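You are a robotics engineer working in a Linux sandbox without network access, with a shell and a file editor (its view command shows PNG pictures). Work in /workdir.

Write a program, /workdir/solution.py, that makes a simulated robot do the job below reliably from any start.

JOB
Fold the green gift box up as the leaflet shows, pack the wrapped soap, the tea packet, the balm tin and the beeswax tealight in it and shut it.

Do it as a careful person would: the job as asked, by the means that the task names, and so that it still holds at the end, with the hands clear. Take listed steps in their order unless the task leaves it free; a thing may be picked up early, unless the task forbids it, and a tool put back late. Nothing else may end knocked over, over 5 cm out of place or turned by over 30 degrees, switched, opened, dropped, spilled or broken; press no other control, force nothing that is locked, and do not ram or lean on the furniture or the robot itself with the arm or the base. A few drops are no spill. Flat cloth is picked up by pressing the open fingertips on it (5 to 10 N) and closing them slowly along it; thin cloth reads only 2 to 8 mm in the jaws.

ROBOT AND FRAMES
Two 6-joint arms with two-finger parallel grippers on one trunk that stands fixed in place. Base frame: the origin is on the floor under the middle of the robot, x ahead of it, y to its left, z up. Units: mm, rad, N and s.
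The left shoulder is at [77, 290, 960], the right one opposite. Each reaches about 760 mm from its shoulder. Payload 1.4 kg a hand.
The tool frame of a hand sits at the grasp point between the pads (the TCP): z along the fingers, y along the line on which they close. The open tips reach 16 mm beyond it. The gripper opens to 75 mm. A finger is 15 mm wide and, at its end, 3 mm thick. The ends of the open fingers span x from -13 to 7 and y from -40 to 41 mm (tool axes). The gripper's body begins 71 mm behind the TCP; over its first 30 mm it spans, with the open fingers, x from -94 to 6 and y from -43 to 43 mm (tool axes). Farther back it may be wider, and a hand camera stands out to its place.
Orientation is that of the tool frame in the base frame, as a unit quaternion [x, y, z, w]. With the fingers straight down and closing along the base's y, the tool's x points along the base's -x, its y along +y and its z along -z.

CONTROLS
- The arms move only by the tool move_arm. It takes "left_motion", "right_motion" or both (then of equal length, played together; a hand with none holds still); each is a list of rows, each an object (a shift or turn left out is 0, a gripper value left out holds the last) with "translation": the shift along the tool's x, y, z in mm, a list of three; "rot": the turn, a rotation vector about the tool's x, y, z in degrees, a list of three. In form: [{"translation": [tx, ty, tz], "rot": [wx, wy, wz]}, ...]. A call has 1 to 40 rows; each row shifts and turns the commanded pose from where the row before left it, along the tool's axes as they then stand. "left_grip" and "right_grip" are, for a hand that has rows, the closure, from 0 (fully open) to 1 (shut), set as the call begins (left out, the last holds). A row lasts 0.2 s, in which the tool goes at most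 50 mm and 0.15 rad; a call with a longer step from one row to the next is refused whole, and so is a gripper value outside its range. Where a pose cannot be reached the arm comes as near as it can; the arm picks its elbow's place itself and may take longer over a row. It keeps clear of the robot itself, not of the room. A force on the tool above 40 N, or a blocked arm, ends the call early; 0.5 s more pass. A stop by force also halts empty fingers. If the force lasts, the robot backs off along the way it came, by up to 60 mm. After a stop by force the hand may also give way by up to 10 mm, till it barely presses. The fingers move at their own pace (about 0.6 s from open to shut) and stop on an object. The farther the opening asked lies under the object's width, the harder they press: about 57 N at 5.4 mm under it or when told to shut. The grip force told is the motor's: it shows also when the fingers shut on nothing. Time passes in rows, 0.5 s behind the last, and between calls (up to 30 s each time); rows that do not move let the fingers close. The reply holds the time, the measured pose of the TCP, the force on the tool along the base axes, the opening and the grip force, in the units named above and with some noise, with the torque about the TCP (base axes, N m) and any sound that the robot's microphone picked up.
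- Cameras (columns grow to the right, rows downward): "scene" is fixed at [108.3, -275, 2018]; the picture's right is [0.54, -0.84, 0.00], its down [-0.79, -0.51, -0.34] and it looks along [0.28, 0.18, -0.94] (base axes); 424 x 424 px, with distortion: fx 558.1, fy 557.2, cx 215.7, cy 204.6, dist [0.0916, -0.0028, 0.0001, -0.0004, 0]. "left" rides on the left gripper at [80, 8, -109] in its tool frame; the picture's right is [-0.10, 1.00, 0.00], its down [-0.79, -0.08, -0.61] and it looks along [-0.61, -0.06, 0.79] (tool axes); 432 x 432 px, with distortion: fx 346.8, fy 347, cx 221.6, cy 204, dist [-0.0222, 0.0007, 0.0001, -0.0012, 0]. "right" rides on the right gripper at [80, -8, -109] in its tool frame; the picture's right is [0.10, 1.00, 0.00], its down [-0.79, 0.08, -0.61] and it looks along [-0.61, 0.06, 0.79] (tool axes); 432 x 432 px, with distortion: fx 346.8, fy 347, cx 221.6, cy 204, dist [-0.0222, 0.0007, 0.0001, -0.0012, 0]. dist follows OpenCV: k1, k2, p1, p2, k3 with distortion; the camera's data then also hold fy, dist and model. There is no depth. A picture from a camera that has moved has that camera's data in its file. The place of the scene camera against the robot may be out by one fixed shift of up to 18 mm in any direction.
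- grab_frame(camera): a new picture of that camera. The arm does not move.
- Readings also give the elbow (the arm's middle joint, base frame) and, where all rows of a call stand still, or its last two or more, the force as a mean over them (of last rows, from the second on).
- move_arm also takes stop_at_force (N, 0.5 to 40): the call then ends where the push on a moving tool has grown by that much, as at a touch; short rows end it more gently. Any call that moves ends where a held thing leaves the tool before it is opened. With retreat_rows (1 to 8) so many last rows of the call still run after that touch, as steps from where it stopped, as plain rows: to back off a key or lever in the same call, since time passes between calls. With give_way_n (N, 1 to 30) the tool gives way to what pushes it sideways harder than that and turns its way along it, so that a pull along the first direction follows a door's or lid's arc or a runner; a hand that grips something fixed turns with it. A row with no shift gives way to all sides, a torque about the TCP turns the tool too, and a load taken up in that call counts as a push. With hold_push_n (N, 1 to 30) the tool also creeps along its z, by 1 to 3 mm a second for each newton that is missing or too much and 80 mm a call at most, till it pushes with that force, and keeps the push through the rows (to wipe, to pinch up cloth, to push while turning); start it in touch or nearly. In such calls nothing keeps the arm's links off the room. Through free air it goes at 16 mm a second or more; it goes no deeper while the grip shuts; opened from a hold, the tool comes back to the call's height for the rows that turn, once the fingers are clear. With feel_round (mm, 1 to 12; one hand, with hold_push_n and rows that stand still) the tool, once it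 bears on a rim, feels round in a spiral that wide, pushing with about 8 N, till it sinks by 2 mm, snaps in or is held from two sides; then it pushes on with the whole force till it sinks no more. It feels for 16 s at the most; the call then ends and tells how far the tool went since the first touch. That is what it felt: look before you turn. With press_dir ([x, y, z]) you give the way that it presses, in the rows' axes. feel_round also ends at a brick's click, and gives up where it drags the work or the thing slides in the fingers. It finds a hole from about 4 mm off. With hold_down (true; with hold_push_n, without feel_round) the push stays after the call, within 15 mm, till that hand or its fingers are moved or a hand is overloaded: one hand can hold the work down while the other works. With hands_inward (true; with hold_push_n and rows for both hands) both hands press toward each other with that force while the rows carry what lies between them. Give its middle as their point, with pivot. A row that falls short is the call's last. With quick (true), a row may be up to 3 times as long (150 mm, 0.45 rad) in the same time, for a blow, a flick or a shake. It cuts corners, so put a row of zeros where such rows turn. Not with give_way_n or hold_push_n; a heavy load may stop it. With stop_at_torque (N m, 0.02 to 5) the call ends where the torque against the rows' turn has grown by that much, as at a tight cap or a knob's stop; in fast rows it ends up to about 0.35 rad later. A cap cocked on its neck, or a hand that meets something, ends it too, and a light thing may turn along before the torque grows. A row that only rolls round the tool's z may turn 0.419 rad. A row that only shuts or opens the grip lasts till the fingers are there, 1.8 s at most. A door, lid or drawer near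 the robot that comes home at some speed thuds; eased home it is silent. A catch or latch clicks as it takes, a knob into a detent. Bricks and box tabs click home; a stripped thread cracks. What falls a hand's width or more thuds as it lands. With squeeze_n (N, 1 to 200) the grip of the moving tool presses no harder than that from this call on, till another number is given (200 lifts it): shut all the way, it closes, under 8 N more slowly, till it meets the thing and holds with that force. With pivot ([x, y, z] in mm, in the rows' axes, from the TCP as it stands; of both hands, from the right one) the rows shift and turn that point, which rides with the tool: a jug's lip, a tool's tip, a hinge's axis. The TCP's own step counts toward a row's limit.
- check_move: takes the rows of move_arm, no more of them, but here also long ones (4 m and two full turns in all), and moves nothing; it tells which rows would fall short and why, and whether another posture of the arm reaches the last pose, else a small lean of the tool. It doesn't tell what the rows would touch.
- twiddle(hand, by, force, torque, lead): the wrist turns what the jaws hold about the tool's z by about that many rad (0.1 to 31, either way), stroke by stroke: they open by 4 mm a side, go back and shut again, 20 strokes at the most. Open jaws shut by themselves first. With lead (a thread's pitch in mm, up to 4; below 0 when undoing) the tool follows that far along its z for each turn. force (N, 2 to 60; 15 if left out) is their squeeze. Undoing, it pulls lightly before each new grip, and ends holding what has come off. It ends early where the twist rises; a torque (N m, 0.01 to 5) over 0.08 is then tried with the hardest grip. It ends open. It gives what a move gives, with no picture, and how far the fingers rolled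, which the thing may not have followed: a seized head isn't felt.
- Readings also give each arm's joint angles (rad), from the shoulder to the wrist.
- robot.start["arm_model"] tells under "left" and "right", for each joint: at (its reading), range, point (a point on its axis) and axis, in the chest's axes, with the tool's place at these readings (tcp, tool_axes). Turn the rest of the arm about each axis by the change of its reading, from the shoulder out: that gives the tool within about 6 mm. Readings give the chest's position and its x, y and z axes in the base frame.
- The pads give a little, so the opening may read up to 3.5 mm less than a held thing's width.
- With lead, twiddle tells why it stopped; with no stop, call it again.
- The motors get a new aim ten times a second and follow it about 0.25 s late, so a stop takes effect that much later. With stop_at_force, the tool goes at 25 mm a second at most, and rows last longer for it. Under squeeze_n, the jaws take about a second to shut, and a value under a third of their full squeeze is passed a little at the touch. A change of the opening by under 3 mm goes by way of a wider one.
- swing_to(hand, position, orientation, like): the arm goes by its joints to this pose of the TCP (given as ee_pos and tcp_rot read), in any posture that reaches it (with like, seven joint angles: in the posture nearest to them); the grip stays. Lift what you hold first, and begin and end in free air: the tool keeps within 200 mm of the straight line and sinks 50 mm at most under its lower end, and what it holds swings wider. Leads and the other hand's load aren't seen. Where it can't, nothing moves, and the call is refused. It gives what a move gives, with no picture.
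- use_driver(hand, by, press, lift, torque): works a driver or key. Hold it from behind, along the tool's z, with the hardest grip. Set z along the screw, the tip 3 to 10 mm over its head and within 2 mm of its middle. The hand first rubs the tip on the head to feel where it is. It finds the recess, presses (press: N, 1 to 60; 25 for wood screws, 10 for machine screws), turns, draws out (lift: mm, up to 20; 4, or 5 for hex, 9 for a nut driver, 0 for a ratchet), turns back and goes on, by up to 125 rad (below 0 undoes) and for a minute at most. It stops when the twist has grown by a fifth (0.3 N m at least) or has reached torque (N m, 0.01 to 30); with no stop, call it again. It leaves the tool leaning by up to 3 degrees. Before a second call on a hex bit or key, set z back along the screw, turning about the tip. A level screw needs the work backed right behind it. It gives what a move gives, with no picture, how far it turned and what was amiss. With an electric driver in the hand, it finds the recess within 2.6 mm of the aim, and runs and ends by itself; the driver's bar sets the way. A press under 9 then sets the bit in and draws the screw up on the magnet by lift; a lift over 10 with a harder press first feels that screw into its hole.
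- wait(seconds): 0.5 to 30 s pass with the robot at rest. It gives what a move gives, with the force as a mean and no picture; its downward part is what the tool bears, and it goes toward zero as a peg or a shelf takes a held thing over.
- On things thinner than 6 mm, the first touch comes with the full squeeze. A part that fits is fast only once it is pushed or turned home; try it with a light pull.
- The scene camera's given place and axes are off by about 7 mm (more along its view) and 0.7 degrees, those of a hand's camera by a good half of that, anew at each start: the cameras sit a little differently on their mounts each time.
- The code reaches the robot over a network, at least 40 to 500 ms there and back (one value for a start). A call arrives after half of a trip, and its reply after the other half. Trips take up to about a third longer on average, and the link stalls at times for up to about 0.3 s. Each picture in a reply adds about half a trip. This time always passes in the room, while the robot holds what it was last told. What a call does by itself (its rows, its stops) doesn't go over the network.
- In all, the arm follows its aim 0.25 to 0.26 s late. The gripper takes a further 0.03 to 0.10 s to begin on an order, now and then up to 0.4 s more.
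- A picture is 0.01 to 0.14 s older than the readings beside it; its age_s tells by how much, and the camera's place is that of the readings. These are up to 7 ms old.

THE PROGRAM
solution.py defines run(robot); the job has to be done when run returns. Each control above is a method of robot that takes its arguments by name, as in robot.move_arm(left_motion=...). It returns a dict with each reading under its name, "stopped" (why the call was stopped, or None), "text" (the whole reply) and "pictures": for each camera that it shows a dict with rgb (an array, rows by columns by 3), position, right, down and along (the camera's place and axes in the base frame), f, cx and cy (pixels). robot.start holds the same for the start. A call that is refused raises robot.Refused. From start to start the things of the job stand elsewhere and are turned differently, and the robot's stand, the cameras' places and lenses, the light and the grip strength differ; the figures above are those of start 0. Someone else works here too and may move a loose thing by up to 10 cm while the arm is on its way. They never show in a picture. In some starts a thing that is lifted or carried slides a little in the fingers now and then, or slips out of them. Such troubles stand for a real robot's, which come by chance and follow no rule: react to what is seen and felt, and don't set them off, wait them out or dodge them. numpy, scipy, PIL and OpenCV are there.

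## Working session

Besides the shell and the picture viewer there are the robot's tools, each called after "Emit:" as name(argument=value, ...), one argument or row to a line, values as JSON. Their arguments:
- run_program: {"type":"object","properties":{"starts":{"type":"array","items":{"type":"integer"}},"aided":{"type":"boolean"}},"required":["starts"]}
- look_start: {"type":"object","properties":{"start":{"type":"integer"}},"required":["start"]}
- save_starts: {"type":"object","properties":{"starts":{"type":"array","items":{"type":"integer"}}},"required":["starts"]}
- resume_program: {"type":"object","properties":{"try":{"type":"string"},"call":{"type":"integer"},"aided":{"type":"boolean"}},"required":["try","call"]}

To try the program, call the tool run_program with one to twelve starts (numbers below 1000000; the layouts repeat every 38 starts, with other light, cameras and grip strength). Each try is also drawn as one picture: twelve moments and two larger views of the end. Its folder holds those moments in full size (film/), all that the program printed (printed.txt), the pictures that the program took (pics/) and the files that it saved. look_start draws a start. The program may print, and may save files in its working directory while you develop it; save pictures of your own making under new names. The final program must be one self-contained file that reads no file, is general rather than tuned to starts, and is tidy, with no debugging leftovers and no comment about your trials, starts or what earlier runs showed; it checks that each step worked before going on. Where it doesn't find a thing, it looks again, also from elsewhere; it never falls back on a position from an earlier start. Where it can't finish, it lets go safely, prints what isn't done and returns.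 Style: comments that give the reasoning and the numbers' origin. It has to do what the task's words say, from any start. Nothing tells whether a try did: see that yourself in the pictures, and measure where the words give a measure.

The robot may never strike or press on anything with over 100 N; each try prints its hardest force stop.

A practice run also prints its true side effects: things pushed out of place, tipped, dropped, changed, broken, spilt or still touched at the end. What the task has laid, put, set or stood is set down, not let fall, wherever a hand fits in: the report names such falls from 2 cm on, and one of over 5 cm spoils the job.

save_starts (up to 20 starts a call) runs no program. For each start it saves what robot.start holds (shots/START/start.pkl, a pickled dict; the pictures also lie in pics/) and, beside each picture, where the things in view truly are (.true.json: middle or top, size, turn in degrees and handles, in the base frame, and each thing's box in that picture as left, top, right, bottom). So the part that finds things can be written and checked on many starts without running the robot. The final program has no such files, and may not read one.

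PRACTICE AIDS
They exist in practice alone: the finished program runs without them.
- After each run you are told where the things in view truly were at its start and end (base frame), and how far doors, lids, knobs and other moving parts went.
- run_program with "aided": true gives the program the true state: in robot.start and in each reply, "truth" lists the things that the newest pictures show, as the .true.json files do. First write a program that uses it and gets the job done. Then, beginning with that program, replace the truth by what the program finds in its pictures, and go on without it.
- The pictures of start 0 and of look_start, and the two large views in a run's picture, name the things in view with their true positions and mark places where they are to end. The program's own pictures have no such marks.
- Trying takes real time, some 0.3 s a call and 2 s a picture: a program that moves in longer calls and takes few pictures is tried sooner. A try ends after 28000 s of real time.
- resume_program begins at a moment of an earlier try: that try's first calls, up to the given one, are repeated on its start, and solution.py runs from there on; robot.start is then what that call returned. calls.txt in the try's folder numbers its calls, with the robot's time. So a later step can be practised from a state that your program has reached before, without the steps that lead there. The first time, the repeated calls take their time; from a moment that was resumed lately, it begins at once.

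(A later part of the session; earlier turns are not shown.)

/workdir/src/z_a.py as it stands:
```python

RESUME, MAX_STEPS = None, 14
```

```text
truly, at the start (base frame, mm): green gift box middle [334.0, -242.0, 731.0], turned 2.0 degrees; wrapped soap middle [422.0, 89.0, 739.0], turned 151.0 degrees; green gift box inside top [334.0, -240.0, 733.0], turned 2.0 degrees; tea packet middle [264.0, 150.0, 739.0], turned 35.0 degrees; balm tin middle [375.0, 215.0, 739.0], turned -152.0 degrees; beeswax tealight middle [328.0, 67.0, 738.0], turned -16.0 degrees; green gift box lid flap middle [325.0, 24.0, 731.0], turned to 0.0 degrees (shut 90.0, open 0.0); green gift box back wall middle [331.0, -148.0, 731.0], turned to -0.0 degrees (shut 90.0, open 0.0); green gift box left back ear middle [220.0, -152.0, 731.0], turned to 0.0 degrees (shut 90.0, open 0.0); green gift box left side middle [223.0, -246.0, 731.0], turned to -0.0 degrees (shut 90.0, open 0.0); green gift box lid middle [328.0, -60.0, 731.0], turned to -0.0 degrees (shut 90.0, open 0.0); green gift box left lid wing middle [228.0, -60.0, 731.0], turned to 0.0 degrees (shut 90.0, open 0.0); green gift box right back ear middle [442.0, -145.0, 731.0], turned to 0.0 degrees (shut 90.0, open 0.0); mould tube middle [302.0, 370.0, 772.0], turned -90.0 degrees; green gift box front wall middle [338.0, -335.0, 731.0], turned to -0.0 degrees (shut 90.0, open 0.0); green gift box right side middle [446.0, -238.0, 731.0], turned to 0.0 degrees (shut 90.0, open 0.0)
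truly, at the end (base frame, mm): green gift box middle [334.0, -242.0, 731.0], turned 2.0 degrees; wrapped soap middle [422.0, 89.0, 739.0], turned 151.0 degrees; green gift box inside top [334.0, -240.0, 733.0], turned 2.0 degrees; tea packet middle [264.0, 150.0, 739.0], turned 35.0 degrees; balm tin middle [375.0, 215.0, 739.0], turned -152.0 degrees; beeswax tealight middle [328.0, 67.0, 738.0], turned -16.0 degrees; mould tube middle [302.0, 370.0, 772.0], turned -90.0 degrees; mould tube middle [387.0, 370.0, 772.0], turned -90.0 degrees; mould tube middle [302.0, 445.0, 772.0], turned -90.0 degrees; green gift box front wall middle [338.0, -335.0, 731.0], turned to -0.0 degrees (shut 90.0, open 0.0); green gift box wall top middle [339.0, -363.0, 731.0], turned to -0.0 degrees (shut 90.0, open 0.0); green gift box left front ear middle [227.0, -341.0, 731.0], turned to -0.0 degrees (shut 90.0, open 0.0); green gift box inner wall middle [340.0, -391.0, 731.0], turned to -0.0 degrees (shut 90.0, open 0.0); mould tube middle [387.0, 445.0, 772.0], turned -90.0 degrees; green gift box left side middle [223.0, -246.0, 731.0], turned to -0.0 degrees (shut 90.0, open 0.0); wick pin middle [532.0, 353.0, 800.0], turned -90.0 degrees
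truly, parts that move: green gift box lid flap turns from 90 (shut) to 0 (open) degrees: 0 at the start, 0 to 0 on the way, 0 at the end; green gift box back wall turns from 90 (shut) to 0 (open) degrees: -0 at the start, -0 to -0 on the way, -0 at the end; green gift box left back ear turns from 90 (shut) to 0 (open) degrees: 0 at the start, 0 to 0 on the way, 0 at the end; green gift box left side turns from 90 (shut) to 0 (open) degrees: -0 at the start, -0 to -0 on the way, -0 at the end; green gift box lid turns from 90 (shut) to 0 (open) degrees: -0 at the start, -0 to -0 on the way, -0 at the end; green gift box left lid wing turns from 90 (shut) to 0 (open) degrees: 0 at the start, 0 to 0 on the way, 0 at the end; green gift box right back ear turns from 90 (shut) to 0 (open) degrees: 0 at the start, 0 to 0 on the way, 0 at the end; green gift box front wall turns from 90 (shut) to 0 (open) degrees: -0 at the start, -0 to -0 on the way, -0 at the end
235

start 4: the program ran to its end; ended at 60 s after 261 calls; force stops 0; side effects: none; picture: runs/057_start4/film.png
truly, at the start (base frame, mm): green gift box middle [420.0, -109.0, 731.0], turned -10.0 degrees; wrapped soap middle [526.0, 245.0, 739.0], turned -168.0 degrees; tea packet middle [341.0, 269.0, 739.0], turned -74.0 degrees; balm tin middle [379.0, 371.0, 739.0], turned -146.0 degrees; beeswax tealight middle [451.0, 264.0, 738.0], turned 98.0 degrees; mould tube middle [352.0, 520.0, 772.0], turned -90.0 degrees; mould tube middle [437.0, 520.0, 772.0], turned -90.0 degrees; green gift box left back ear middle [326.0, 1.0, 731.0], turned to 0.0 degrees (shut 90.0, open 0.0); mould tube middle [352.0, 595.0, 772.0], turned -90.0 degrees; mould tube middle [437.0, 595.0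, 772.0], turned -90.0 degrees; green gift box left side middle [310.0, -90.0, 731.0], turned to 0.0 degrees (shut 90.0, open 0.0); green gift box left lid wing middle [352.0, 90.0, 731.0], turned to 0.0 degrees (shut 90.0, open 0.0); green gift box back wall middle [436.0, -17.0, 731.0], turned to -0.0 degrees (shut 90.0, open 0.0); wick pin middle [582.0, 605.0, 800.0], turned -90.0 degrees; green gift box lid middle [451.0, 70.0, 731.0], turned to -0.0 degrees (shut 90.0, open 0.0); green gift box left front ear middle [294.0, -184.0, 731.0], turned to -0.0 degrees (shut 90.0, open 0.0)
truly, at the end (base frame, mm): green gift box middle [420.0, -109.0, 731.0], turned -10.0 degrees; wrapped soap middle [526.0, 245.0, 739.0], turned -168.0 degrees; green gift box inside top [420.0, -108.0, 733.0], turned -10.0 degrees; tea packet middle [341.0, 269.0, 739.0], turned -74.0 degrees; balm tin middle [379.0, 371.0, 739.0], turned -146.0 degrees; beeswax tealight middle [451.0, 264.0, 738.0], turned 98.0 degrees; green gift box inner wall middle [394.0, -256.0, 731.0], turned to -0.0 degrees (shut 90.0, open 0.0); green gift box left front ear middle [294.0, -184.0, 731.0], turned to -0.0 degrees (shut 90.0, open 0.0); green gift box wall top middle [399.0, -229.0, 731.0], turned to -0.0 degrees (shut 90.0, open 0.0); mould tube middle [352.0, 520.0, 772.0], turned -90.0 degrees; green gift box front wall middle [404.0, -202.0, 731.0], turned to -0.0 degrees (shut 90.0, open 0.0); mould tube middle [437.0, 520.0, 772.0], turned -90.0 degrees; green gift box left side middle [310.0, -90.0, 731.0], turned to 0.0 degrees (shut 90.0, open 0.0); mould tube middle [352.0, 595.0, 772.0], turned -90.0 degrees; green gift box left lid wing middle [352.0, 90.0, 731.0], turned to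 0.0 degrees (shut 90.0, open 0.0); green gift box lid flap middle [465.0, 153.0, 731.0], turned to 0.0 degrees (shut 90.0, open 0.0)
truly, parts that move: green gift box left back ear turns from 90 (shut) to 0 (open) degrees: 0 at the start, 0 to 0 on the way, 0 at the end; green gift box left side turns from 90 (shut) to 0 (open) degrees: 0 at the start, 0 to 0 on the way, 0 at the end; green gift box left lid wing turns from 90 (shut) to 0 (open) degrees: 0 at the start, 0 to 0 on the way, 0 at the end; green gift box back wall turns from 90 (shut) to 0 (open) degrees: -0 at the start, -0 to -0 on the way, -0 at the end; green gift box lid turns from 90 (shut) to 0 (open) degrees: -0 at the start, -0 to -0 on the way, -0 at the end; green gift box left front ear turns from 90 (shut) to 0 (open) degrees: -0 at the start, -0 to -0 on the way, -0 at the end; green gift box inner wall turns from 90 (shut) to 0 (open) degrees: -0 at the start, -0 to -0 on the way, -0 at the end; green gift box wall top turns from 90 (shut) to 0 (open) degrees: -0 at the start, -0 to -0 on the way, -0 at the end
260

start 5: the program ran to its end; ended at 72 s after 261 calls; force stops 0; side effects: none; picture: runs/057_start5/film.png
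truly, at the start (base frame, mm): green gift box middle [380.0, -82.0, 731.0], turned 14.0 degrees; wrapped soap middle [516.0, 149.0, 739.0], turned -24.0 degrees; green gift box inside top [379.0, -81.0, 733.0], turned 14.0 degrees; tea packet middle [337.0, 274.0, 739.0], turned -87.0 degrees; balm tin middle [456.0, 257.0, 739.0], turned -137.0 degrees; beeswax tealight middle [366.0, 406.0, 738.0], turned 63.0 degrees; green gift box left back ear middle [249.0, -19.0, 731.0], turned to 0.0 degrees (shut 90.0, open 0.0); green gift box left lid wing middle [237.0, 72.0, 731.0], turned to 0.0 degrees (shut 90.0, open 0.0); green gift box back wall middle [357.0, 8.0, 731.0], turned to -0.0 degrees (shut 90.0, open 0.0); green gift box left side middle [272.0, -110.0, 731.0], turned to -0.0 degrees (shut 90.0, open 0.0); green gift box lid middle [335.0, 94.0, 731.0], turned to -0.0 degrees (shut 90.0, open 0.0); green gift box lid flap middle [314.0, 176.0, 731.0], turned to 0.0 degrees (shut 90.0, open 0.0); green gift box right back ear middle [464.0, 35.0, 731.0], turned to 0.0 degrees (shut 90.0, open 0.0); green gift box left front ear middle [296.0, -202.0, 731.0], turned to -0.0 degrees (shut 90.0, open 0.0); green gift box right lid wing middle [431.0, 122.0, 731.0], turned to 0.0 degrees (shut 90.0, open 0.0); green gift box front wall middle [403.0, -173.0, 731.0], turned to -0.0 degrees (shut 90.0, open 0.0)
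truly, at the end (base frame, mm): green gift box middle [380.0, -82.0, 731.0], turned 14.0 degrees; wrapped soap middle [516.0, 149.0, 739.0], turned -24.0 degrees; green gift box inside top [379.0, -81.0, 733.0], turned 14.0 degrees; tea packet middle [337.0, 274.0, 739.0], turned -87.0 degrees; balm tin middle [456.0, 257.0, 739.0], turned -137.0 degrees; beeswax tealight middle [366.0, 406.0, 738.0], turned 63.0 degrees; green gift box left front ear middle [296.0, -202.0, 731.0], turned to -0.0 degrees (shut 90.0, open 0.0); green gift box lid flap middle [314.0, 176.0, 731.0], turned to 0.0 degrees (shut 90.0, open 0.0); green gift box inner wall middle [417.0, -227.0, 731.0], turned to -0.0 degrees (shut 90.0, open 0.0); green gift box wall top middle [410.0, -200.0, 731.0], turned to -0.0 degrees (shut 90.0, open 0.0); green gift box front wall middle [403.0, -173.0, 731.0], turned to -0.0 degrees (shut 90.0, open 0.0); green gift box left side middle [272.0, -110.0, 731.0], turned to -0.0 degrees (shut 90.0, open 0.0); green gift box lid middle [335.0, 94.0, 731.0], turned to -0.0 degrees (shut 90.0, open 0.0); green gift box right lid wing middle [431.0, 122.0, 731.0], turned to 0.0 degrees (shut 90.0, open 0.0); green gift box left lid wing middle [237.0, 72.0, 731.0], turned to 0.0 degrees (shut 90.0, open 0.0); green gift box right front ear middle [511.0, -147.0, 731.0], turned to -0.0 degrees (shut 90.0, open 0.0)
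truly, parts that move: green gift box left back ear turns from 90 (shut) to 0 (open) degrees: 0 at the start, 0 to 0 on the way, 0 at the end; green gift box left lid wing turns from 90 (shut) to 0 (open) degrees: 0 at the start, 0 to 0 on the way, 0 at the end; green gift box back wall turns from 90 (shut) to 0 (open) degrees: -0 at the start, -0 to -0 on the way, -0 at the end; green gift box left side turns from 90 (shut) to 0 (open) degrees: -0 at the start, -0 to -0 on the way, -0 at the end; green gift box lid turns from 90 (shut) to 0 (open) degrees: -0 at the start, -0 to -0 on the way, -0 at the end; green gift box lid flap turns from 90 (shut) to 0 (open) degrees: 0 at the start, 0 to 0 on the way, 0 at the end; green gift box right back ear turns from 90 (shut) to 0 (open) degrees: 0 at the start, 0 to 0 on the way, 0 at the end; green gift box left front ear turns from 90 (shut) to 0 (open) degrees: -0 at the start, -0 to -0 on the way, -0 at the end
260

start 6: the program ran to its end; ended at 120 s after 232 calls; force stops 0; side effects: none; picture: runs/057_start6/film.png
truly, at the start (base frame, mm): green gift box middle [529.0, -220.0, 731.0], turned 33.0 degrees; wrapped soap middle [527.0, 246.0, 739.0], turned -72.0 degrees; green gift box inside top [528.0, -219.0, 733.0], turned 33.0 degrees; tea packet middle [450.0, 125.0, 739.0], turned 156.0 degrees; balm tin middle [652.0, 145.0, 739.0], turned -149.0 degrees; beeswax tealight middle [619.0, 287.0, 738.0], turned -73.0 degrees; green gift box left lid wing middle [344.0, -120.0, 731.0], turned to 0.0 degrees (shut 90.0, open 0.0); green gift box left back ear middle [385.0, -202.0, 731.0], turned to 0.0 degrees (shut 90.0, open 0.0); green gift box lid middle [430.0, -67.0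, 731.0], turned to -0.0 degrees (shut 90.0, open 0.0); green gift box lid flap middle [384.0, 3.0, 731.0], turned to 0.0 degrees (shut 90.0, open 0.0); green gift box back wall middle [478.0, -141.0, 731.0], turned to -0.0 degrees (shut 90.0, open 0.0); green gift box left side middle [436.0, -281.0, 731.0], turned to 0.0 degrees (shut 90.0, open 0.0); green gift box right lid wing middle [512.0, -10.0, 731.0], turned to 0.0 degrees (shut 90.0, open 0.0); green gift box right back ear middle [571.0, -81.0, 731.0], turned to 0.0 degrees (shut 90.0, open 0.0); green gift box left front ear middle [488.0, -360.0, 731.0], turned to -0.0 degrees (shut 90.0, open 0.0); green gift box right side middle [622.0, -159.0, 731.0], turned to -0.0 degrees (shut 90.0, open 0.0)
truly, at the end (base frame, mm): green gift box middle [529.0, -220.0, 731.0], turned 33.0 degrees; wrapped soap middle [527.0, 246.0, 739.0], turned -72.0 degrees; green gift box inside top [528.0, -219.0, 733.0], turned 33.0 degrees; tea packet middle [450.0, 125.0, 739.0], turned 156.0 degrees; balm tin middle [652.0, 145.0, 739.0], turned -149.0 degrees; beeswax tealight middle [619.0, 287.0, 738.0], turned -73.0 degrees; green gift box left side middle [436.0, -281.0, 731.0], turned to 0.0 degrees (shut 90.0, open 0.0); green gift box left back ear middle [385.0, -202.0, 731.0], turned to 0.0 degrees (shut 90.0, open 0.0); mould tube middle [452.0, 470.0, 772.0], turned -90.0 degrees; green gift box left front ear middle [488.0, -360.0, 731.0], turned to -0.0 degrees (shut 90.0, open 0.0); green gift box left lid wing middle [344.0, -120.0, 731.0], turned to 0.0 degrees (shut 90.0, open 0.0); mould tube middle [452.0, 545.0, 772.0], turned -90.0 degrees; mould tube middle [537.0, 470.0, 772.0], turned -90.0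 degrees; green gift box back wall middle [478.0, -141.0, 731.0], turned to -0.0 degrees (shut 90.0, open 0.0); green gift box front wall middle [580.0, -299.0, 731.0], turned to -0.0 degrees (shut 90.0, open 0.0); green gift box lid middle [430.0, -67.0, 731.0], turned to -0.0 degrees (shut 90.0, open 0.0)
truly, parts that move: green gift box left lid wing turns from 90 (shut) to 0 (open) degrees: 0 at the start, 0 to 0 on the way, 0 at the end; green gift box left back ear turns from 90 (shut) to 0 (open) degrees: 0 at the start, 0 to 0 on the way, 0 at the end; green gift box lid turns from 90 (shut) to 0 (open) degrees: -0 at the start, -0 to -0 on the way, -0 at the end; green gift box lid flap turns from 90 (shut) to 0 (open) degrees: 0 at the start, 0 to 0 on the way, 0 at the end; green gift box back wall turns from 90 (shut) to 0 (open) degrees: -0 at the start, -0 to -0 on the way, -0 at the end; green gift box left side turns from 90 (shut) to 0 (open) degrees: 0 at the start, 0 to 0 on the way, 0 at the end; green gift box right lid wing turns from 90 (shut) to 0 (open) degrees: 0 at the start, 0 to 0 on the way, 0 at the end; green gift box right back ear turns from 90 (shut) to 0 (open) degrees: 0 at the start, 0 to 0 on the way, 0 at the end
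231

start 7: the program ran to its end; ended at 110 s after 261 calls; force stops 0; side effects: none; picture: runs/057_start7/film.png
truly, at the start (base frame, mm): green gift box middle [515.0, -223.0, 731.0], turned 29.0 degrees; wrapped soap middle [446.0, 348.0, 739.0], turned 72.0 degrees; green gift box inside top [514.0, -221.0, 733.0], turned 29.0 degrees; tea packet middle [561.0, 81.0, 739.0], turned -144.0 degrees; balm tin middle [425.0, 141.0, 739.0], turned -47.0 degrees; beeswax tealight middle [519.0, 248.0, 738.0], turned 114.0 degrees; green gift box left lid wing middle [338.0, -108.0, 731.0], turned to 0.0 degrees (shut 90.0, open 0.0); green gift box lid flap middle [387.0, 11.0, 731.0], turned to 0.0 degrees (shut 90.0, open 0.0); green gift box lid middle [427.0, -63.0, 731.0], turned to -0.0 degrees (shut 90.0, open 0.0); green gift box left back ear middle [373.0, -194.0, 731.0], turned to 0.0 degrees (shut 90.0, open 0.0); mould tube middle [452.0, 495.0, 772.0], turned -90.0 degrees; mould tube middle [452.0, 420.0, 772.0], turned -90.0 degrees; green gift box back wall middle [470.0, -141.0, 731.0], turned to -0.0 degrees (shut 90.0, open 0.0); green gift box right lid wing middle [514.0, -12.0, 731.0], turned to 0.0 degrees (shut 90.0, open 0.0); green gift box left side middle [417.0, -276.0, 731.0], turned to 0.0 degrees (shut 90.0, open 0.0); mould tube middle [537.0, 495.0, 772.0], turned -90.0 degrees
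truly, at the end (base frame, mm): green gift box middle [515.0, -223.0, 731.0], turned 29.0 degrees; wrapped soap middle [446.0, 348.0, 739.0], turned 72.0 degrees; green gift box inside top [514.0, -221.0, 733.0], turned 29.0 degrees; tea packet middle [561.0, 81.0, 739.0], turned -144.0 degrees; balm tin middle [425.0, 141.0, 739.0], turned -47.0 degrees; mould tube middle [452.0, 420.0, 772.0], turned -90.0 degrees; green gift box left side middle [417.0, -276.0, 731.0], turned to 0.0 degrees (shut 90.0, open 0.0); green gift box left back ear middle [373.0, -194.0, 731.0], turned to 0.0 degrees (shut 90.0, open 0.0); green gift box left front ear middle [463.0, -359.0, 731.0], turned to -0.0 degrees (shut 90.0, open 0.0); mould tube middle [452.0, 495.0, 772.0], turned -90.0 degrees; green gift box left lid wing middle [338.0, -108.0, 731.0], turned to 0.0 degrees (shut 90.0, open 0.0); mould tube middle [537.0, 420.0, 772.0], turned -90.0 degrees; green gift box back wall middle [470.0, -141.0, 731.0], turned to -0.0 degrees (shut 90.0, open 0.0); mould tube middle [537.0, 495.0, 772.0], turned -90.0 degrees; green gift box front wall middle [560.0, -305.0, 731.0], turned to -0.0 degrees (shut 90.0, open 0.0); green gift box wall top middle [573.0, -330.0, 731.0], turned to -0.0 degrees (shut 90.0, open 0.0)
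truly, parts that move: green gift box left lid wing turns from 90 (shut) to 0 (open) degrees: 0 at the start, 0 to 0 on the way, 0 at the end; green gift box lid flap turns from 90 (shut) to 0 (open) degrees: 0 at the start, 0 to 0 on the way, 0 at the end; green gift box lid turns from 90 (shut) to 0 (open) degrees: -0 at the start, -0 to -0 on the way, -0 at the end; green gift box left back ear turns from 90 (shut) to 0 (open) degrees: 0 at the start, 0 to 0 on the way, 0 at the end; green gift box back wall turns from 90 (shut) to 0 (open) degrees: -0 at the start, -0 to -0 on the way, -0 at the end; green gift box right lid wing turns from 90 (shut) to 0 (open) degrees: 0 at the start, 0 to 0 on the way, 0 at the end; green gift box left side turns from 90 (shut) to 0 (open) degrees: 0 at the start, 0 to 0 on the way, 0 at the end; green gift box left front ear turns from 90 (shut) to 0 (open) degrees: -0 at the start, -0 to -0 on the way, -0 at the end
260

start 8: the program ran to its end; ended at 98 s after 261 calls; force stops 0; side effects: none; picture: runs/057_start8/film.png
truly, at the start (base frame, mm): green gift box middle [442.0, -123.0, 731.0], turned 18.0 degrees; wrapped soap middle [485.0, 229.0, 739.0], turned 50.0 degrees; green gift box inside top [442.0, -121.0, 733.0], turned 18.0 degrees; tea packet middle [409.0, 248.0, 739.0], turned -82.0 degrees; balm tin middle [322.0, 273.0, 739.0], turned 90.0 degrees; beeswax tealight middle [539.0, 147.0, 738.0], turned 138.0 degrees; green gift box left back ear middle [308.0, -69.0, 731.0], turned to 0.0 degrees (shut 90.0, open 0.0); green gift box left side middle [337.0, -158.0, 731.0], turned to 0.0 degrees (shut 90.0, open 0.0); green gift box back wall middle [413.0, -34.0, 731.0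], turned to -0.0 degrees (shut 90.0, open 0.0); mould tube middle [352.0, 420.0, 772.0], turned -90.0 degrees; green gift box left lid wing middle [289.0, 21.0, 731.0], turned to 0.0 degrees (shut 90.0, open 0.0); mould tube middle [437.0, 420.0, 772.0], turned -90.0 degrees; green gift box lid flap middle [359.0, 130.0, 731.0], turned to 0.0 degrees (shut 90.0, open 0.0); green gift box lid middle [385.0, 50.0, 731.0], turned to -0.0 degrees (shut 90.0, open 0.0); green gift box left front ear middle [367.0, -248.0, 731.0], turned to -0.0 degrees (shut 90.0, open 0.0); mould tube middle [352.0, 495.0, 772.0], turned -90.0 degrees
truly, at the end (base frame, mm): green gift box middle [442.0, -123.0, 731.0], turned 18.0 degrees; wrapped soap middle [485.0, 229.0, 739.0], turned 50.0 degrees; green gift box inside top [442.0, -121.0, 733.0], turned 18.0 degrees; tea packet middle [409.0, 248.0, 739.0], turned -82.0 degrees; balm tin middle [322.0, 273.0, 739.0], turned 90.0 degrees; beeswax tealight middle [539.0, 147.0, 738.0], turned 138.0 degrees; mould tube middle [352.0, 420.0, 772.0], turned -90.0 degrees; mould tube middle [437.0, 420.0, 772.0], turned -90.0 degrees; green gift box left front ear middle [367.0, -248.0, 731.0], turned to -0.0 degrees (shut 90.0, open 0.0); mould tube middle [437.0, 495.0, 772.0], turned -90.0 degrees; green gift box left side middle [337.0, -158.0, 731.0], turned to 0.0 degrees (shut 90.0, open 0.0); green gift box lid flap middle [359.0, 130.0, 731.0], turned to 0.0 degrees (shut 90.0, open 0.0); green gift box inner wall middle [489.0, -264.0, 731.0], turned to -0.0 degrees (shut 90.0, open 0.0); green gift box wall top middle [480.0, -238.0, 731.0], turned to -0.0 degrees (shut 90.0, open 0.0); green gift box front wall middle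 [472.0, -212.0, 731.0], turned to -0.0 degrees (shut 90.0, open 0.0); wick pin middle [582.0, 403.0, 800.0], turned -90.0 degrees
truly, parts that move: green gift box left back ear turns from 90 (shut) to 0 (open) degrees: 0 at the start, 0 to 0 on the way, 0 at the end; green gift box left side turns from 90 (shut) to 0 (open) degrees: 0 at the start, 0 to 0 on the way, 0 at the end; green gift box back wall turns from 90 (shut) to 0 (open) degrees: -0 at the start, -0 to -0 on the way, -0 at the end; green gift box left lid wing turns from 90 (shut) to 0 (open) degrees: 0 at the start, 0 to 0 on the way, 0 at the end; green gift box lid flap turns from 90 (shut) to 0 (open) degrees: 0 at the start, 0 to 0 on the way, 0 at the end; green gift box lid turns from 90 (shut) to 0 (open) degrees: -0 at the start, -0 to -0 on the way, -0 at the end; green gift box left front ear turns from 90 (shut) to 0 (open) degrees: -0 at the start, -0 to -0 on the way, -0 at the end; green gift box inner wall turns from 90 (shut) to 0 (open) degrees: -0 at the start, -0 to -0 on the way, -0 at the end
260

start 9: the program ran to its end; ended at 65 s after 261 calls; force stops 0; side effects: none; picture: runs/057_start9/film.png
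truly, at the start (base frame, mm): green gift box middle [427.0, -107.0, 731.0], turned 19.0 degrees; wrapped soap middle [451.0, 413.0, 739.0], turned -106.0 degrees; green gift box inside top [427.0, -105.0, 733.0], turned 19.0 degrees; tea packet middle [372.0, 429.0, 739.0], turned 104.0 degrees; balm tin middle [403.0, 279.0, 739.0], turned 47.0 degrees; beeswax tealight middle [508.0, 299.0, 738.0], turned -27.0 degrees; green gift box left lid wing middle [272.0, 36.0, 731.0], turned to 0.0 degrees (shut 90.0, open 0.0); green gift box left back ear middle [292.0, -54.0, 731.0], turned to 0.0 degrees (shut 90.0, open 0.0); mould tube middle [402.0, 520.0, 772.0], turned -90.0 degrees; green gift box lid middle [368.0, 66.0, 731.0], turned to -0.0 degrees (shut 90.0, open 0.0); green gift box back wall middle [397.0, -18.0, 731.0], turned to -0.0 degrees (shut 90.0, open 0.0); mould tube middle [487.0, 520.0, 772.0], turned -90.0 degrees; green gift box lid flap middle [341.0, 145.0, 731.0], turned to 0.0 degrees (shut 90.0, open 0.0); green gift box left side middle [322.0, -143.0, 731.0], turned to -0.0 degrees (shut 90.0, open 0.0); mould tube middle [402.0, 595.0, 772.0], turned -90.0 degrees; green gift box right lid wing middle [462.0, 101.0, 731.0], turned to 0.0 degrees (shut 90.0, open 0.0)
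truly, at the end (base frame, mm): green gift box middle [427.0, -107.0, 731.0], turned 19.0 degrees; wrapped soap middle [451.0, 413.0, 739.0], turned -106.0 degrees; green gift box inside top [427.0, -105.0, 733.0], turned 19.0 degrees; tea packet middle [372.0, 429.0, 739.0], turned 104.0 degrees; balm tin middle [403.0, 279.0, 739.0], turned 47.0 degrees; beeswax tealight middle [508.0, 299.0, 738.0], turned -27.0 degrees; green gift box left front ear middle [353.0, -233.0, 731.0], turned to -0.0 degrees (shut 90.0, open 0.0); mould tube middle [402.0, 520.0, 772.0], turned -90.0 degrees; green gift box lid flap middle [341.0, 145.0, 731.0], turned to 0.0 degrees (shut 90.0, open 0.0); green gift box left side middle [322.0, -143.0, 731.0], turned to -0.0 degrees (shut 90.0, open 0.0); green gift box inner wall middle [475.0, -248.0, 731.0], turned to -0.0 degrees (shut 90.0, open 0.0); green gift box wall top middle [466.0, -222.0, 731.0], turned to -0.0 degrees (shut 90.0, open 0.0); green gift box front wall middle [457.0, -196.0, 731.0], turned to -0.0 degrees (shut 90.0, open 0.0); mould tube middle [487.0, 520.0, 772.0], turned -90.0 degrees; mould tube middle [402.0, 595.0, 772.0], turned -90.0 degrees; green gift box lid middle [368.0, 66.0, 731.0], turned to -0.0 degrees (shut 90.0, open 0.0)
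truly, parts that move: green gift box left lid wing turns from 90 (shut) to 0 (open) degrees: 0 at the start, 0 to 0 on the way, 0 at the end; green gift box left back ear turns from 90 (shut) to 0 (open) degrees: 0 at the start, 0 to 0 on the way, 0 at the end; green gift box lid turns from 90 (shut) to 0 (open) degrees: -0 at the start, -0 to -0 on the way, -0 at the end; green gift box back wall turns from 90 (shut) to 0 (open) degrees: -0 at the start, -0 to -0 on the way, -0 at the end; green gift box lid flap turns from 90 (shut) to 0 (open) degrees: 0 at the start, 0 to 0 on the way, 0 at the end; green gift box left side turns from 90 (shut) to 0 (open) degrees: -0 at the start, -0 to -0 on the way, -0 at the end; green gift box right lid wing turns from 90 (shut) to 0 (open) degrees: 0 at the start, 0 to 0 on the way, 0 at the end; green gift box left front ear turns from 90 (shut) to 0 (open) degrees: -0 at the start, -0 to -0 on the way, -0 at the end
260

start 10: the program ran to its end; ended at 35 s after 261 calls; force stops 0; side effects: none; picture: runs/057_start10/film.png
truly, at the start (base frame, mm): green gift box middle [470.0, -253.0, 731.0], turned -3.0 degrees; wrapped soap middle [519.0, 236.0, 739.0], turned 41.0 degrees; green gift box inside top [470.0, -251.0, 733.0], turned -3.0 degrees; tea packet middle [334.0, 299.0, 739.0], turned 100.0 degrees; balm tin middle [383.0, 144.0, 739.0], turned 150.0 degrees; beeswax tealight middle [364.0, 62.0, 738.0], turned -12.0 degrees; green gift box left back ear middle [364.0, -155.0, 731.0], turned to 0.0 degrees (shut 90.0, open 0.0); green gift box left side middle [359.0, -248.0, 731.0], turned to 0.0 degrees (shut 90.0, open 0.0); green gift box left lid wing middle [378.0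, -64.0, 731.0], turned to 0.0 degrees (shut 90.0, open 0.0); green gift box back wall middle [474.0, -159.0, 731.0], turned to -0.0 degrees (shut 90.0, open 0.0); green gift box left front ear middle [355.0, -343.0, 731.0], turned to -0.0 degrees (shut 90.0, open 0.0); green gift box lid middle [478.0, -71.0, 731.0], turned to -0.0 degrees (shut 90.0, open 0.0); mould tube middle [437.0, 420.0, 772.0], turned -90.0 degrees; green gift box front wall middle [466.0, -347.0, 731.0], turned to -0.0 degrees (shut 90.0, open 0.0); green gift box lid flap middle [482.0, 13.0, 731.0], turned to 0.0 degrees (shut 90.0, open 0.0); green gift box wall top middle [465.0, -375.0, 731.0], turned to -0.0 degrees (shut 90.0, open 0.0)
truly, at the end (base frame, mm): green gift box middle [470.0, -253.0, 731.0], turned -3.0 degrees; wrapped soap middle [519.0, 236.0, 739.0], turned 41.0 degrees; green gift box inside top [470.0, -251.0, 733.0], turned -3.0 degrees; tea packet middle [334.0, 299.0, 739.0], turned 100.0 degrees; balm tin middle [383.0, 144.0, 739.0], turned 150.0 degrees; beeswax tealight middle [364.0, 62.0, 738.0], turned -12.0 degrees; mould tube middle [352.0, 420.0, 772.0], turned -90.0 degrees; green gift box left front ear middle [355.0, -343.0, 731.0], turned to -0.0 degrees (shut 90.0, open 0.0); green gift box left side middle [359.0, -248.0, 731.0], turned to 0.0 degrees (shut 90.0, open 0.0); mould tube middle [437.0, 420.0, 772.0], turned -90.0 degrees; mould tube middle [352.0, 495.0, 772.0], turned -90.0 degrees; green gift box front wall middle [466.0, -347.0, 731.0], turned to -0.0 degrees (shut 90.0, open 0.0); mould tube middle [437.0, 495.0, 772.0], turned -90.0 degrees; green gift box wall top middle [465.0, -375.0, 731.0], turned to -0.0 degrees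 (shut 90.0, open 0.0); green gift box inner wall middle [464.0, -402.0, 731.0], turned to -0.0 degrees (shut 90.0, open 0.0); green gift box left back ear middle [364.0, -155.0, 731.0], turned to 0.0 degrees (shut 90.0, open 0.0)
truly, parts that move: green gift box left back ear turns from 90 (shut) to 0 (open) degrees: 0 at the start, 0 to 0 on the way, 0 at the end; green gift box left side turns from 90 (shut) to 0 (open) degrees: 0 at the start, 0 to 0 on the way, 0 at the end; green gift box left lid wing turns from 90 (shut) to 0 (open) degrees: 0 at the start, 0 to 0 on the way, 0 at the end; green gift box back wall turns from 90 (shut) to 0 (open) degrees: -0 at the start, -0 to -0 on the way, -0 at the end; green gift box left front ear turns from 90 (shut) to 0 (open) degrees: -0 at the start, -0 to -0 on the way, -0 at the end; green gift box lid turns from 90 (shut) to 0 (open) degrees: -0 at the start, -0 to -0 on the way, -0 at the end; green gift box front wall turns from 90 (shut) to 0 (open) degrees: -0 at the start, -0 to -0 on the way, -0 at the end; green gift box lid flap turns from 90 (shut) to 0 (open) degrees: 0 at the start, 0 to 0 on the way, 0 at the end
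260

start 12: the program ran to its end; ended at 127 s after 225 calls; force stops 0; side effects: none; picture: runs/057_start12/film.png
truly, at the start (base frame, mm): green gift box middle [425.0, -170.0, 731.0], turned 1.0 degrees; wrapped soap middle [308.0, 174.0, 739.0], turned -108.0 degrees; green gift box inside top [425.0, -168.0, 733.0], turned 1.0 degrees; tea packet middle [390.0, 345.0, 739.0], turned -138.0 degrees; balm tin middle [602.0, 174.0, 739.0], turned 54.0 degrees; beeswax tealight middle [405.0, 193.0, 738.0], turned 47.0 degrees; green gift box left back ear middle [312.0, -79.0, 731.0], turned to 0.0 degrees (shut 90.0, open 0.0); green gift box left side middle [314.0, -172.0, 731.0], turned to 0.0 degrees (shut 90.0, open 0.0); green gift box back wall middle [423.0, -76.0, 731.0], turned to -0.0 degrees (shut 90.0, open 0.0); green gift box lid flap middle [419.0, 96.0, 731.0], turned to 0.0 degrees (shut 90.0, open 0.0); green gift box left lid wing middle [321.0, 13.0, 731.0], turned to 0.0 degrees (shut 90.0, open 0.0); green gift box left front ear middle [316.0, -267.0, 731.0], turned to -0.0 degrees (shut 90.0, open 0.0); green gift box lid middle [421.0, 12.0, 731.0], turned to -0.0 degrees (shut 90.0, open 0.0); green gift box front wall middle [427.0, -264.0, 731.0], turned to -0.0 degrees (shut 90.0, open 0.0); green gift box wall top middle [428.0, -291.0, 731.0], turned to -0.0 degrees (shut 90.0, open 0.0); green gift box right back ear middle [534.0, -74.0, 731.0], turned to 0.0 degrees (shut 90.0, open 0.0)
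truly, at the end (base frame, mm): green gift box middle [425.0, -170.0, 731.0], turned 1.0 degrees; wrapped soap middle [308.0, 174.0, 739.0], turned -108.0 degrees; green gift box inside top [425.0, -168.0, 733.0], turned 1.0 degrees; tea packet middle [390.0, 345.0, 739.0], turned -138.0 degrees; balm tin middle [602.0, 174.0, 739.0], turned 54.0 degrees; beeswax tealight middle [405.0, 193.0, 738.0], turned 47.0 degrees; mould tube middle [352.0, 420.0, 772.0], turned -90.0 degrees; green gift box left front ear middle [316.0, -267.0, 731.0], turned to -0.0 degrees (shut 90.0, open 0.0); mould tube middle [437.0, 420.0, 772.0], turned -90.0 degrees; mould tube middle [352.0, 495.0, 772.0], turned -90.0 degrees; green gift box inner wall middle [429.0, -319.0, 731.0], turned to -0.0 degrees (shut 90.0, open 0.0); green gift box wall top middle [428.0, -291.0, 731.0], turned to -0.0 degrees (shut 90.0, open 0.0); green gift box front wall middle [427.0, -264.0, 731.0], turned to -0.0 degrees (shut 90.0, open 0.0); green gift box left side middle [314.0, -172.0, 731.0], turned to 0.0 degrees (shut 90.0, open 0.0); mould tube middle [437.0, 495.0, 772.0], turned -90.0 degrees; green gift box left back ear middle [312.0, -79.0, 731.0], turned to 0.0 degrees (shut 90.0, open 0.0)
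truly, parts that move: green gift box left back ear turns from 90 (shut) to 0 (open) degrees: 0 at the start, 0 to 0 on the way, 0 at the end; green gift box left side turns from 90 (shut) to 0 (open) degrees: 0 at the start, 0 to 0 on the way, 0 at the end; green gift box back wall turns from 90 (shut) to 0 (open) degrees: -0 at the start, -0 to -0 on the way, -0 at the end; green gift box lid flap turns from 90 (shut) to 0 (open) degrees: 0 at the start, 0 to 0 on the way, 0 at the end; green gift box left lid wing turns from 90 (shut) to 0 (open) degrees: 0 at the start, 0 to 0 on the way, 0 at the end; green gift box left front ear turns from 90 (shut) to 0 (open) degrees: -0 at the start, -0 to -0 on the way, -0 at the end; green gift box lid turns from 90 (shut) to 0 (open) degrees: -0 at the start, -0 to -0 on the way, -0 at the end; green gift box front wall turns from 90 (shut) to 0 (open) degrees: -0 at the start, -0 to -0 on the way, -0 at the end
224
```

```bash
cd /workdir; tail -22 /tmp/mem.log | tr '\n' ';'; echo; for d in runs/057_*; do echo -n "$(stat -c %y $d/solution.py | cut -c12-19)-$(stat -c %y $d/probe.pkl | cut -c12-19) "; done; python3 - <<'E'
import pickle,glob,re,collections
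D=[d for f in glob.glob('/workdir/runs/057_*/probe.pkl') for d in pickle.load(open(f,'rb'))]
print(len(D))
C=collections.Counter()
for op,body,Q,t in D:
    C[body,tuple(sorted(set(re.findall(r'row \d+: ([^;]*);',t)))), t[:7]=='refused']+=1
for k,v in C.most_common(): print(k,v)
for d in D[:6]: print(re.sub(r'(, \d+){3,}',', ..',d[3])[:420],'\n')
E
```

```text
07:34:28 272 3714;07:34:48 271 3715;07:35:08 272 3715;07:35:28 272 3715;07:35:48 272 3715;07:36:08 272 3714;07:36:28 272 3714;07:36:48 272 3714;07:37:08 273 3714;07:37:28 273 3713;07:37:48 273 3713;07:38:08 273 3713;07:38:28 273 3713;07:38:48 273 3713;07:39:08 273 3713;07:39:28 273 3713;07:39:48 273 3713;07:40:08 273 3713;07:40:28 273 3713;07:40:48 273 3713;07:41:08 273 3713;07:41:28 273 3713;
07:26:01-07:30:37 07:27:26-07:31:20 07:27:24-07:31:04 07:26:41-07:31:17 07:26:01-07:30:18 07:26:02-07:30:38 07:27:23-07:31:18 07:26:42-07:30:58 07:26:40-07:31:17 07:27:25-07:31:58 07:26:41-07:31:14 07:26:01-07:30:08 3012
(False, (), False) 1437
(False, ('the arm would meet the other arm',), False) 585
(True, ("the arm would meet the robot's body",), False) 428
(True, (), False) 391
(False, ("the arm would meet the robot's body",), False) 137
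(False, ('the arm would meet the other arm', "the arm would meet the robot's body"), False) 34
every row is in reach 

every row is in reach 

every row is in reach 

every row is in reach 

every row is in reach 

every row is in reach 
```

```bash
cd /workdir; ls; wc -l src/*.py; cat mk2.sh res2.py; tail -3 /tmp/mem.log
```

```text
__pycache__
dev
keep
mk.sh
mk2.sh
mont.py
pics
res.py
res2.py
runs
shots
solution.py
src
start0
txt.py
    90 src/a_head.py
   279 src/b_arm.py
   148 src/c_box.py
   334 src/d_see.py
   252 src/e_room.py
   207 src/f_rig.py
   194 src/g_look.py
   171 src/h_plan.py
   504 src/i_fold.py
   167 src/j_shift.py
   178 src/k_carry.py
   154 src/l_job.py
     2 src/z_a.py
   141 src/z_debug.py
  2821 total
#!/bin/bash
# usage: mk2.sh [final]   builds solution.py from src
cd /workdir; cat src/[a-y]_*.py > /tmp/all.py
if [ "$1" = final ]; then grep -v '#DBG' /tmp/all.py > solution.py; else cat /tmp/all.py src/z_*.py > solution.py; fi
python3 -m py_compile solution.py
# usage: res2.py MAX_STEPS [run call [python edits of S]]
import sys,pickle,base64,zlib,glob
R=None
if len(sys.argv)>2:
    S=pickle.load(open(glob.glob(f'/workdir/runs/{sys.argv[2]}*/log.pkl')[0],'rb'))['states'][int(sys.argv[3])]
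    if len(sys.argv)>4: exec(sys.argv[4])
    R=base64.b64encode(zlib.compress(pickle.dumps(S))).decode()
open('/workdir/src/z_a.py','w').write('\nRESUME, MAX_STEPS = %r, %s\n'%(R,sys.argv[1]))
07:42:08 315 3672
07:42:28 314 3672
07:42:48 314 3672
```

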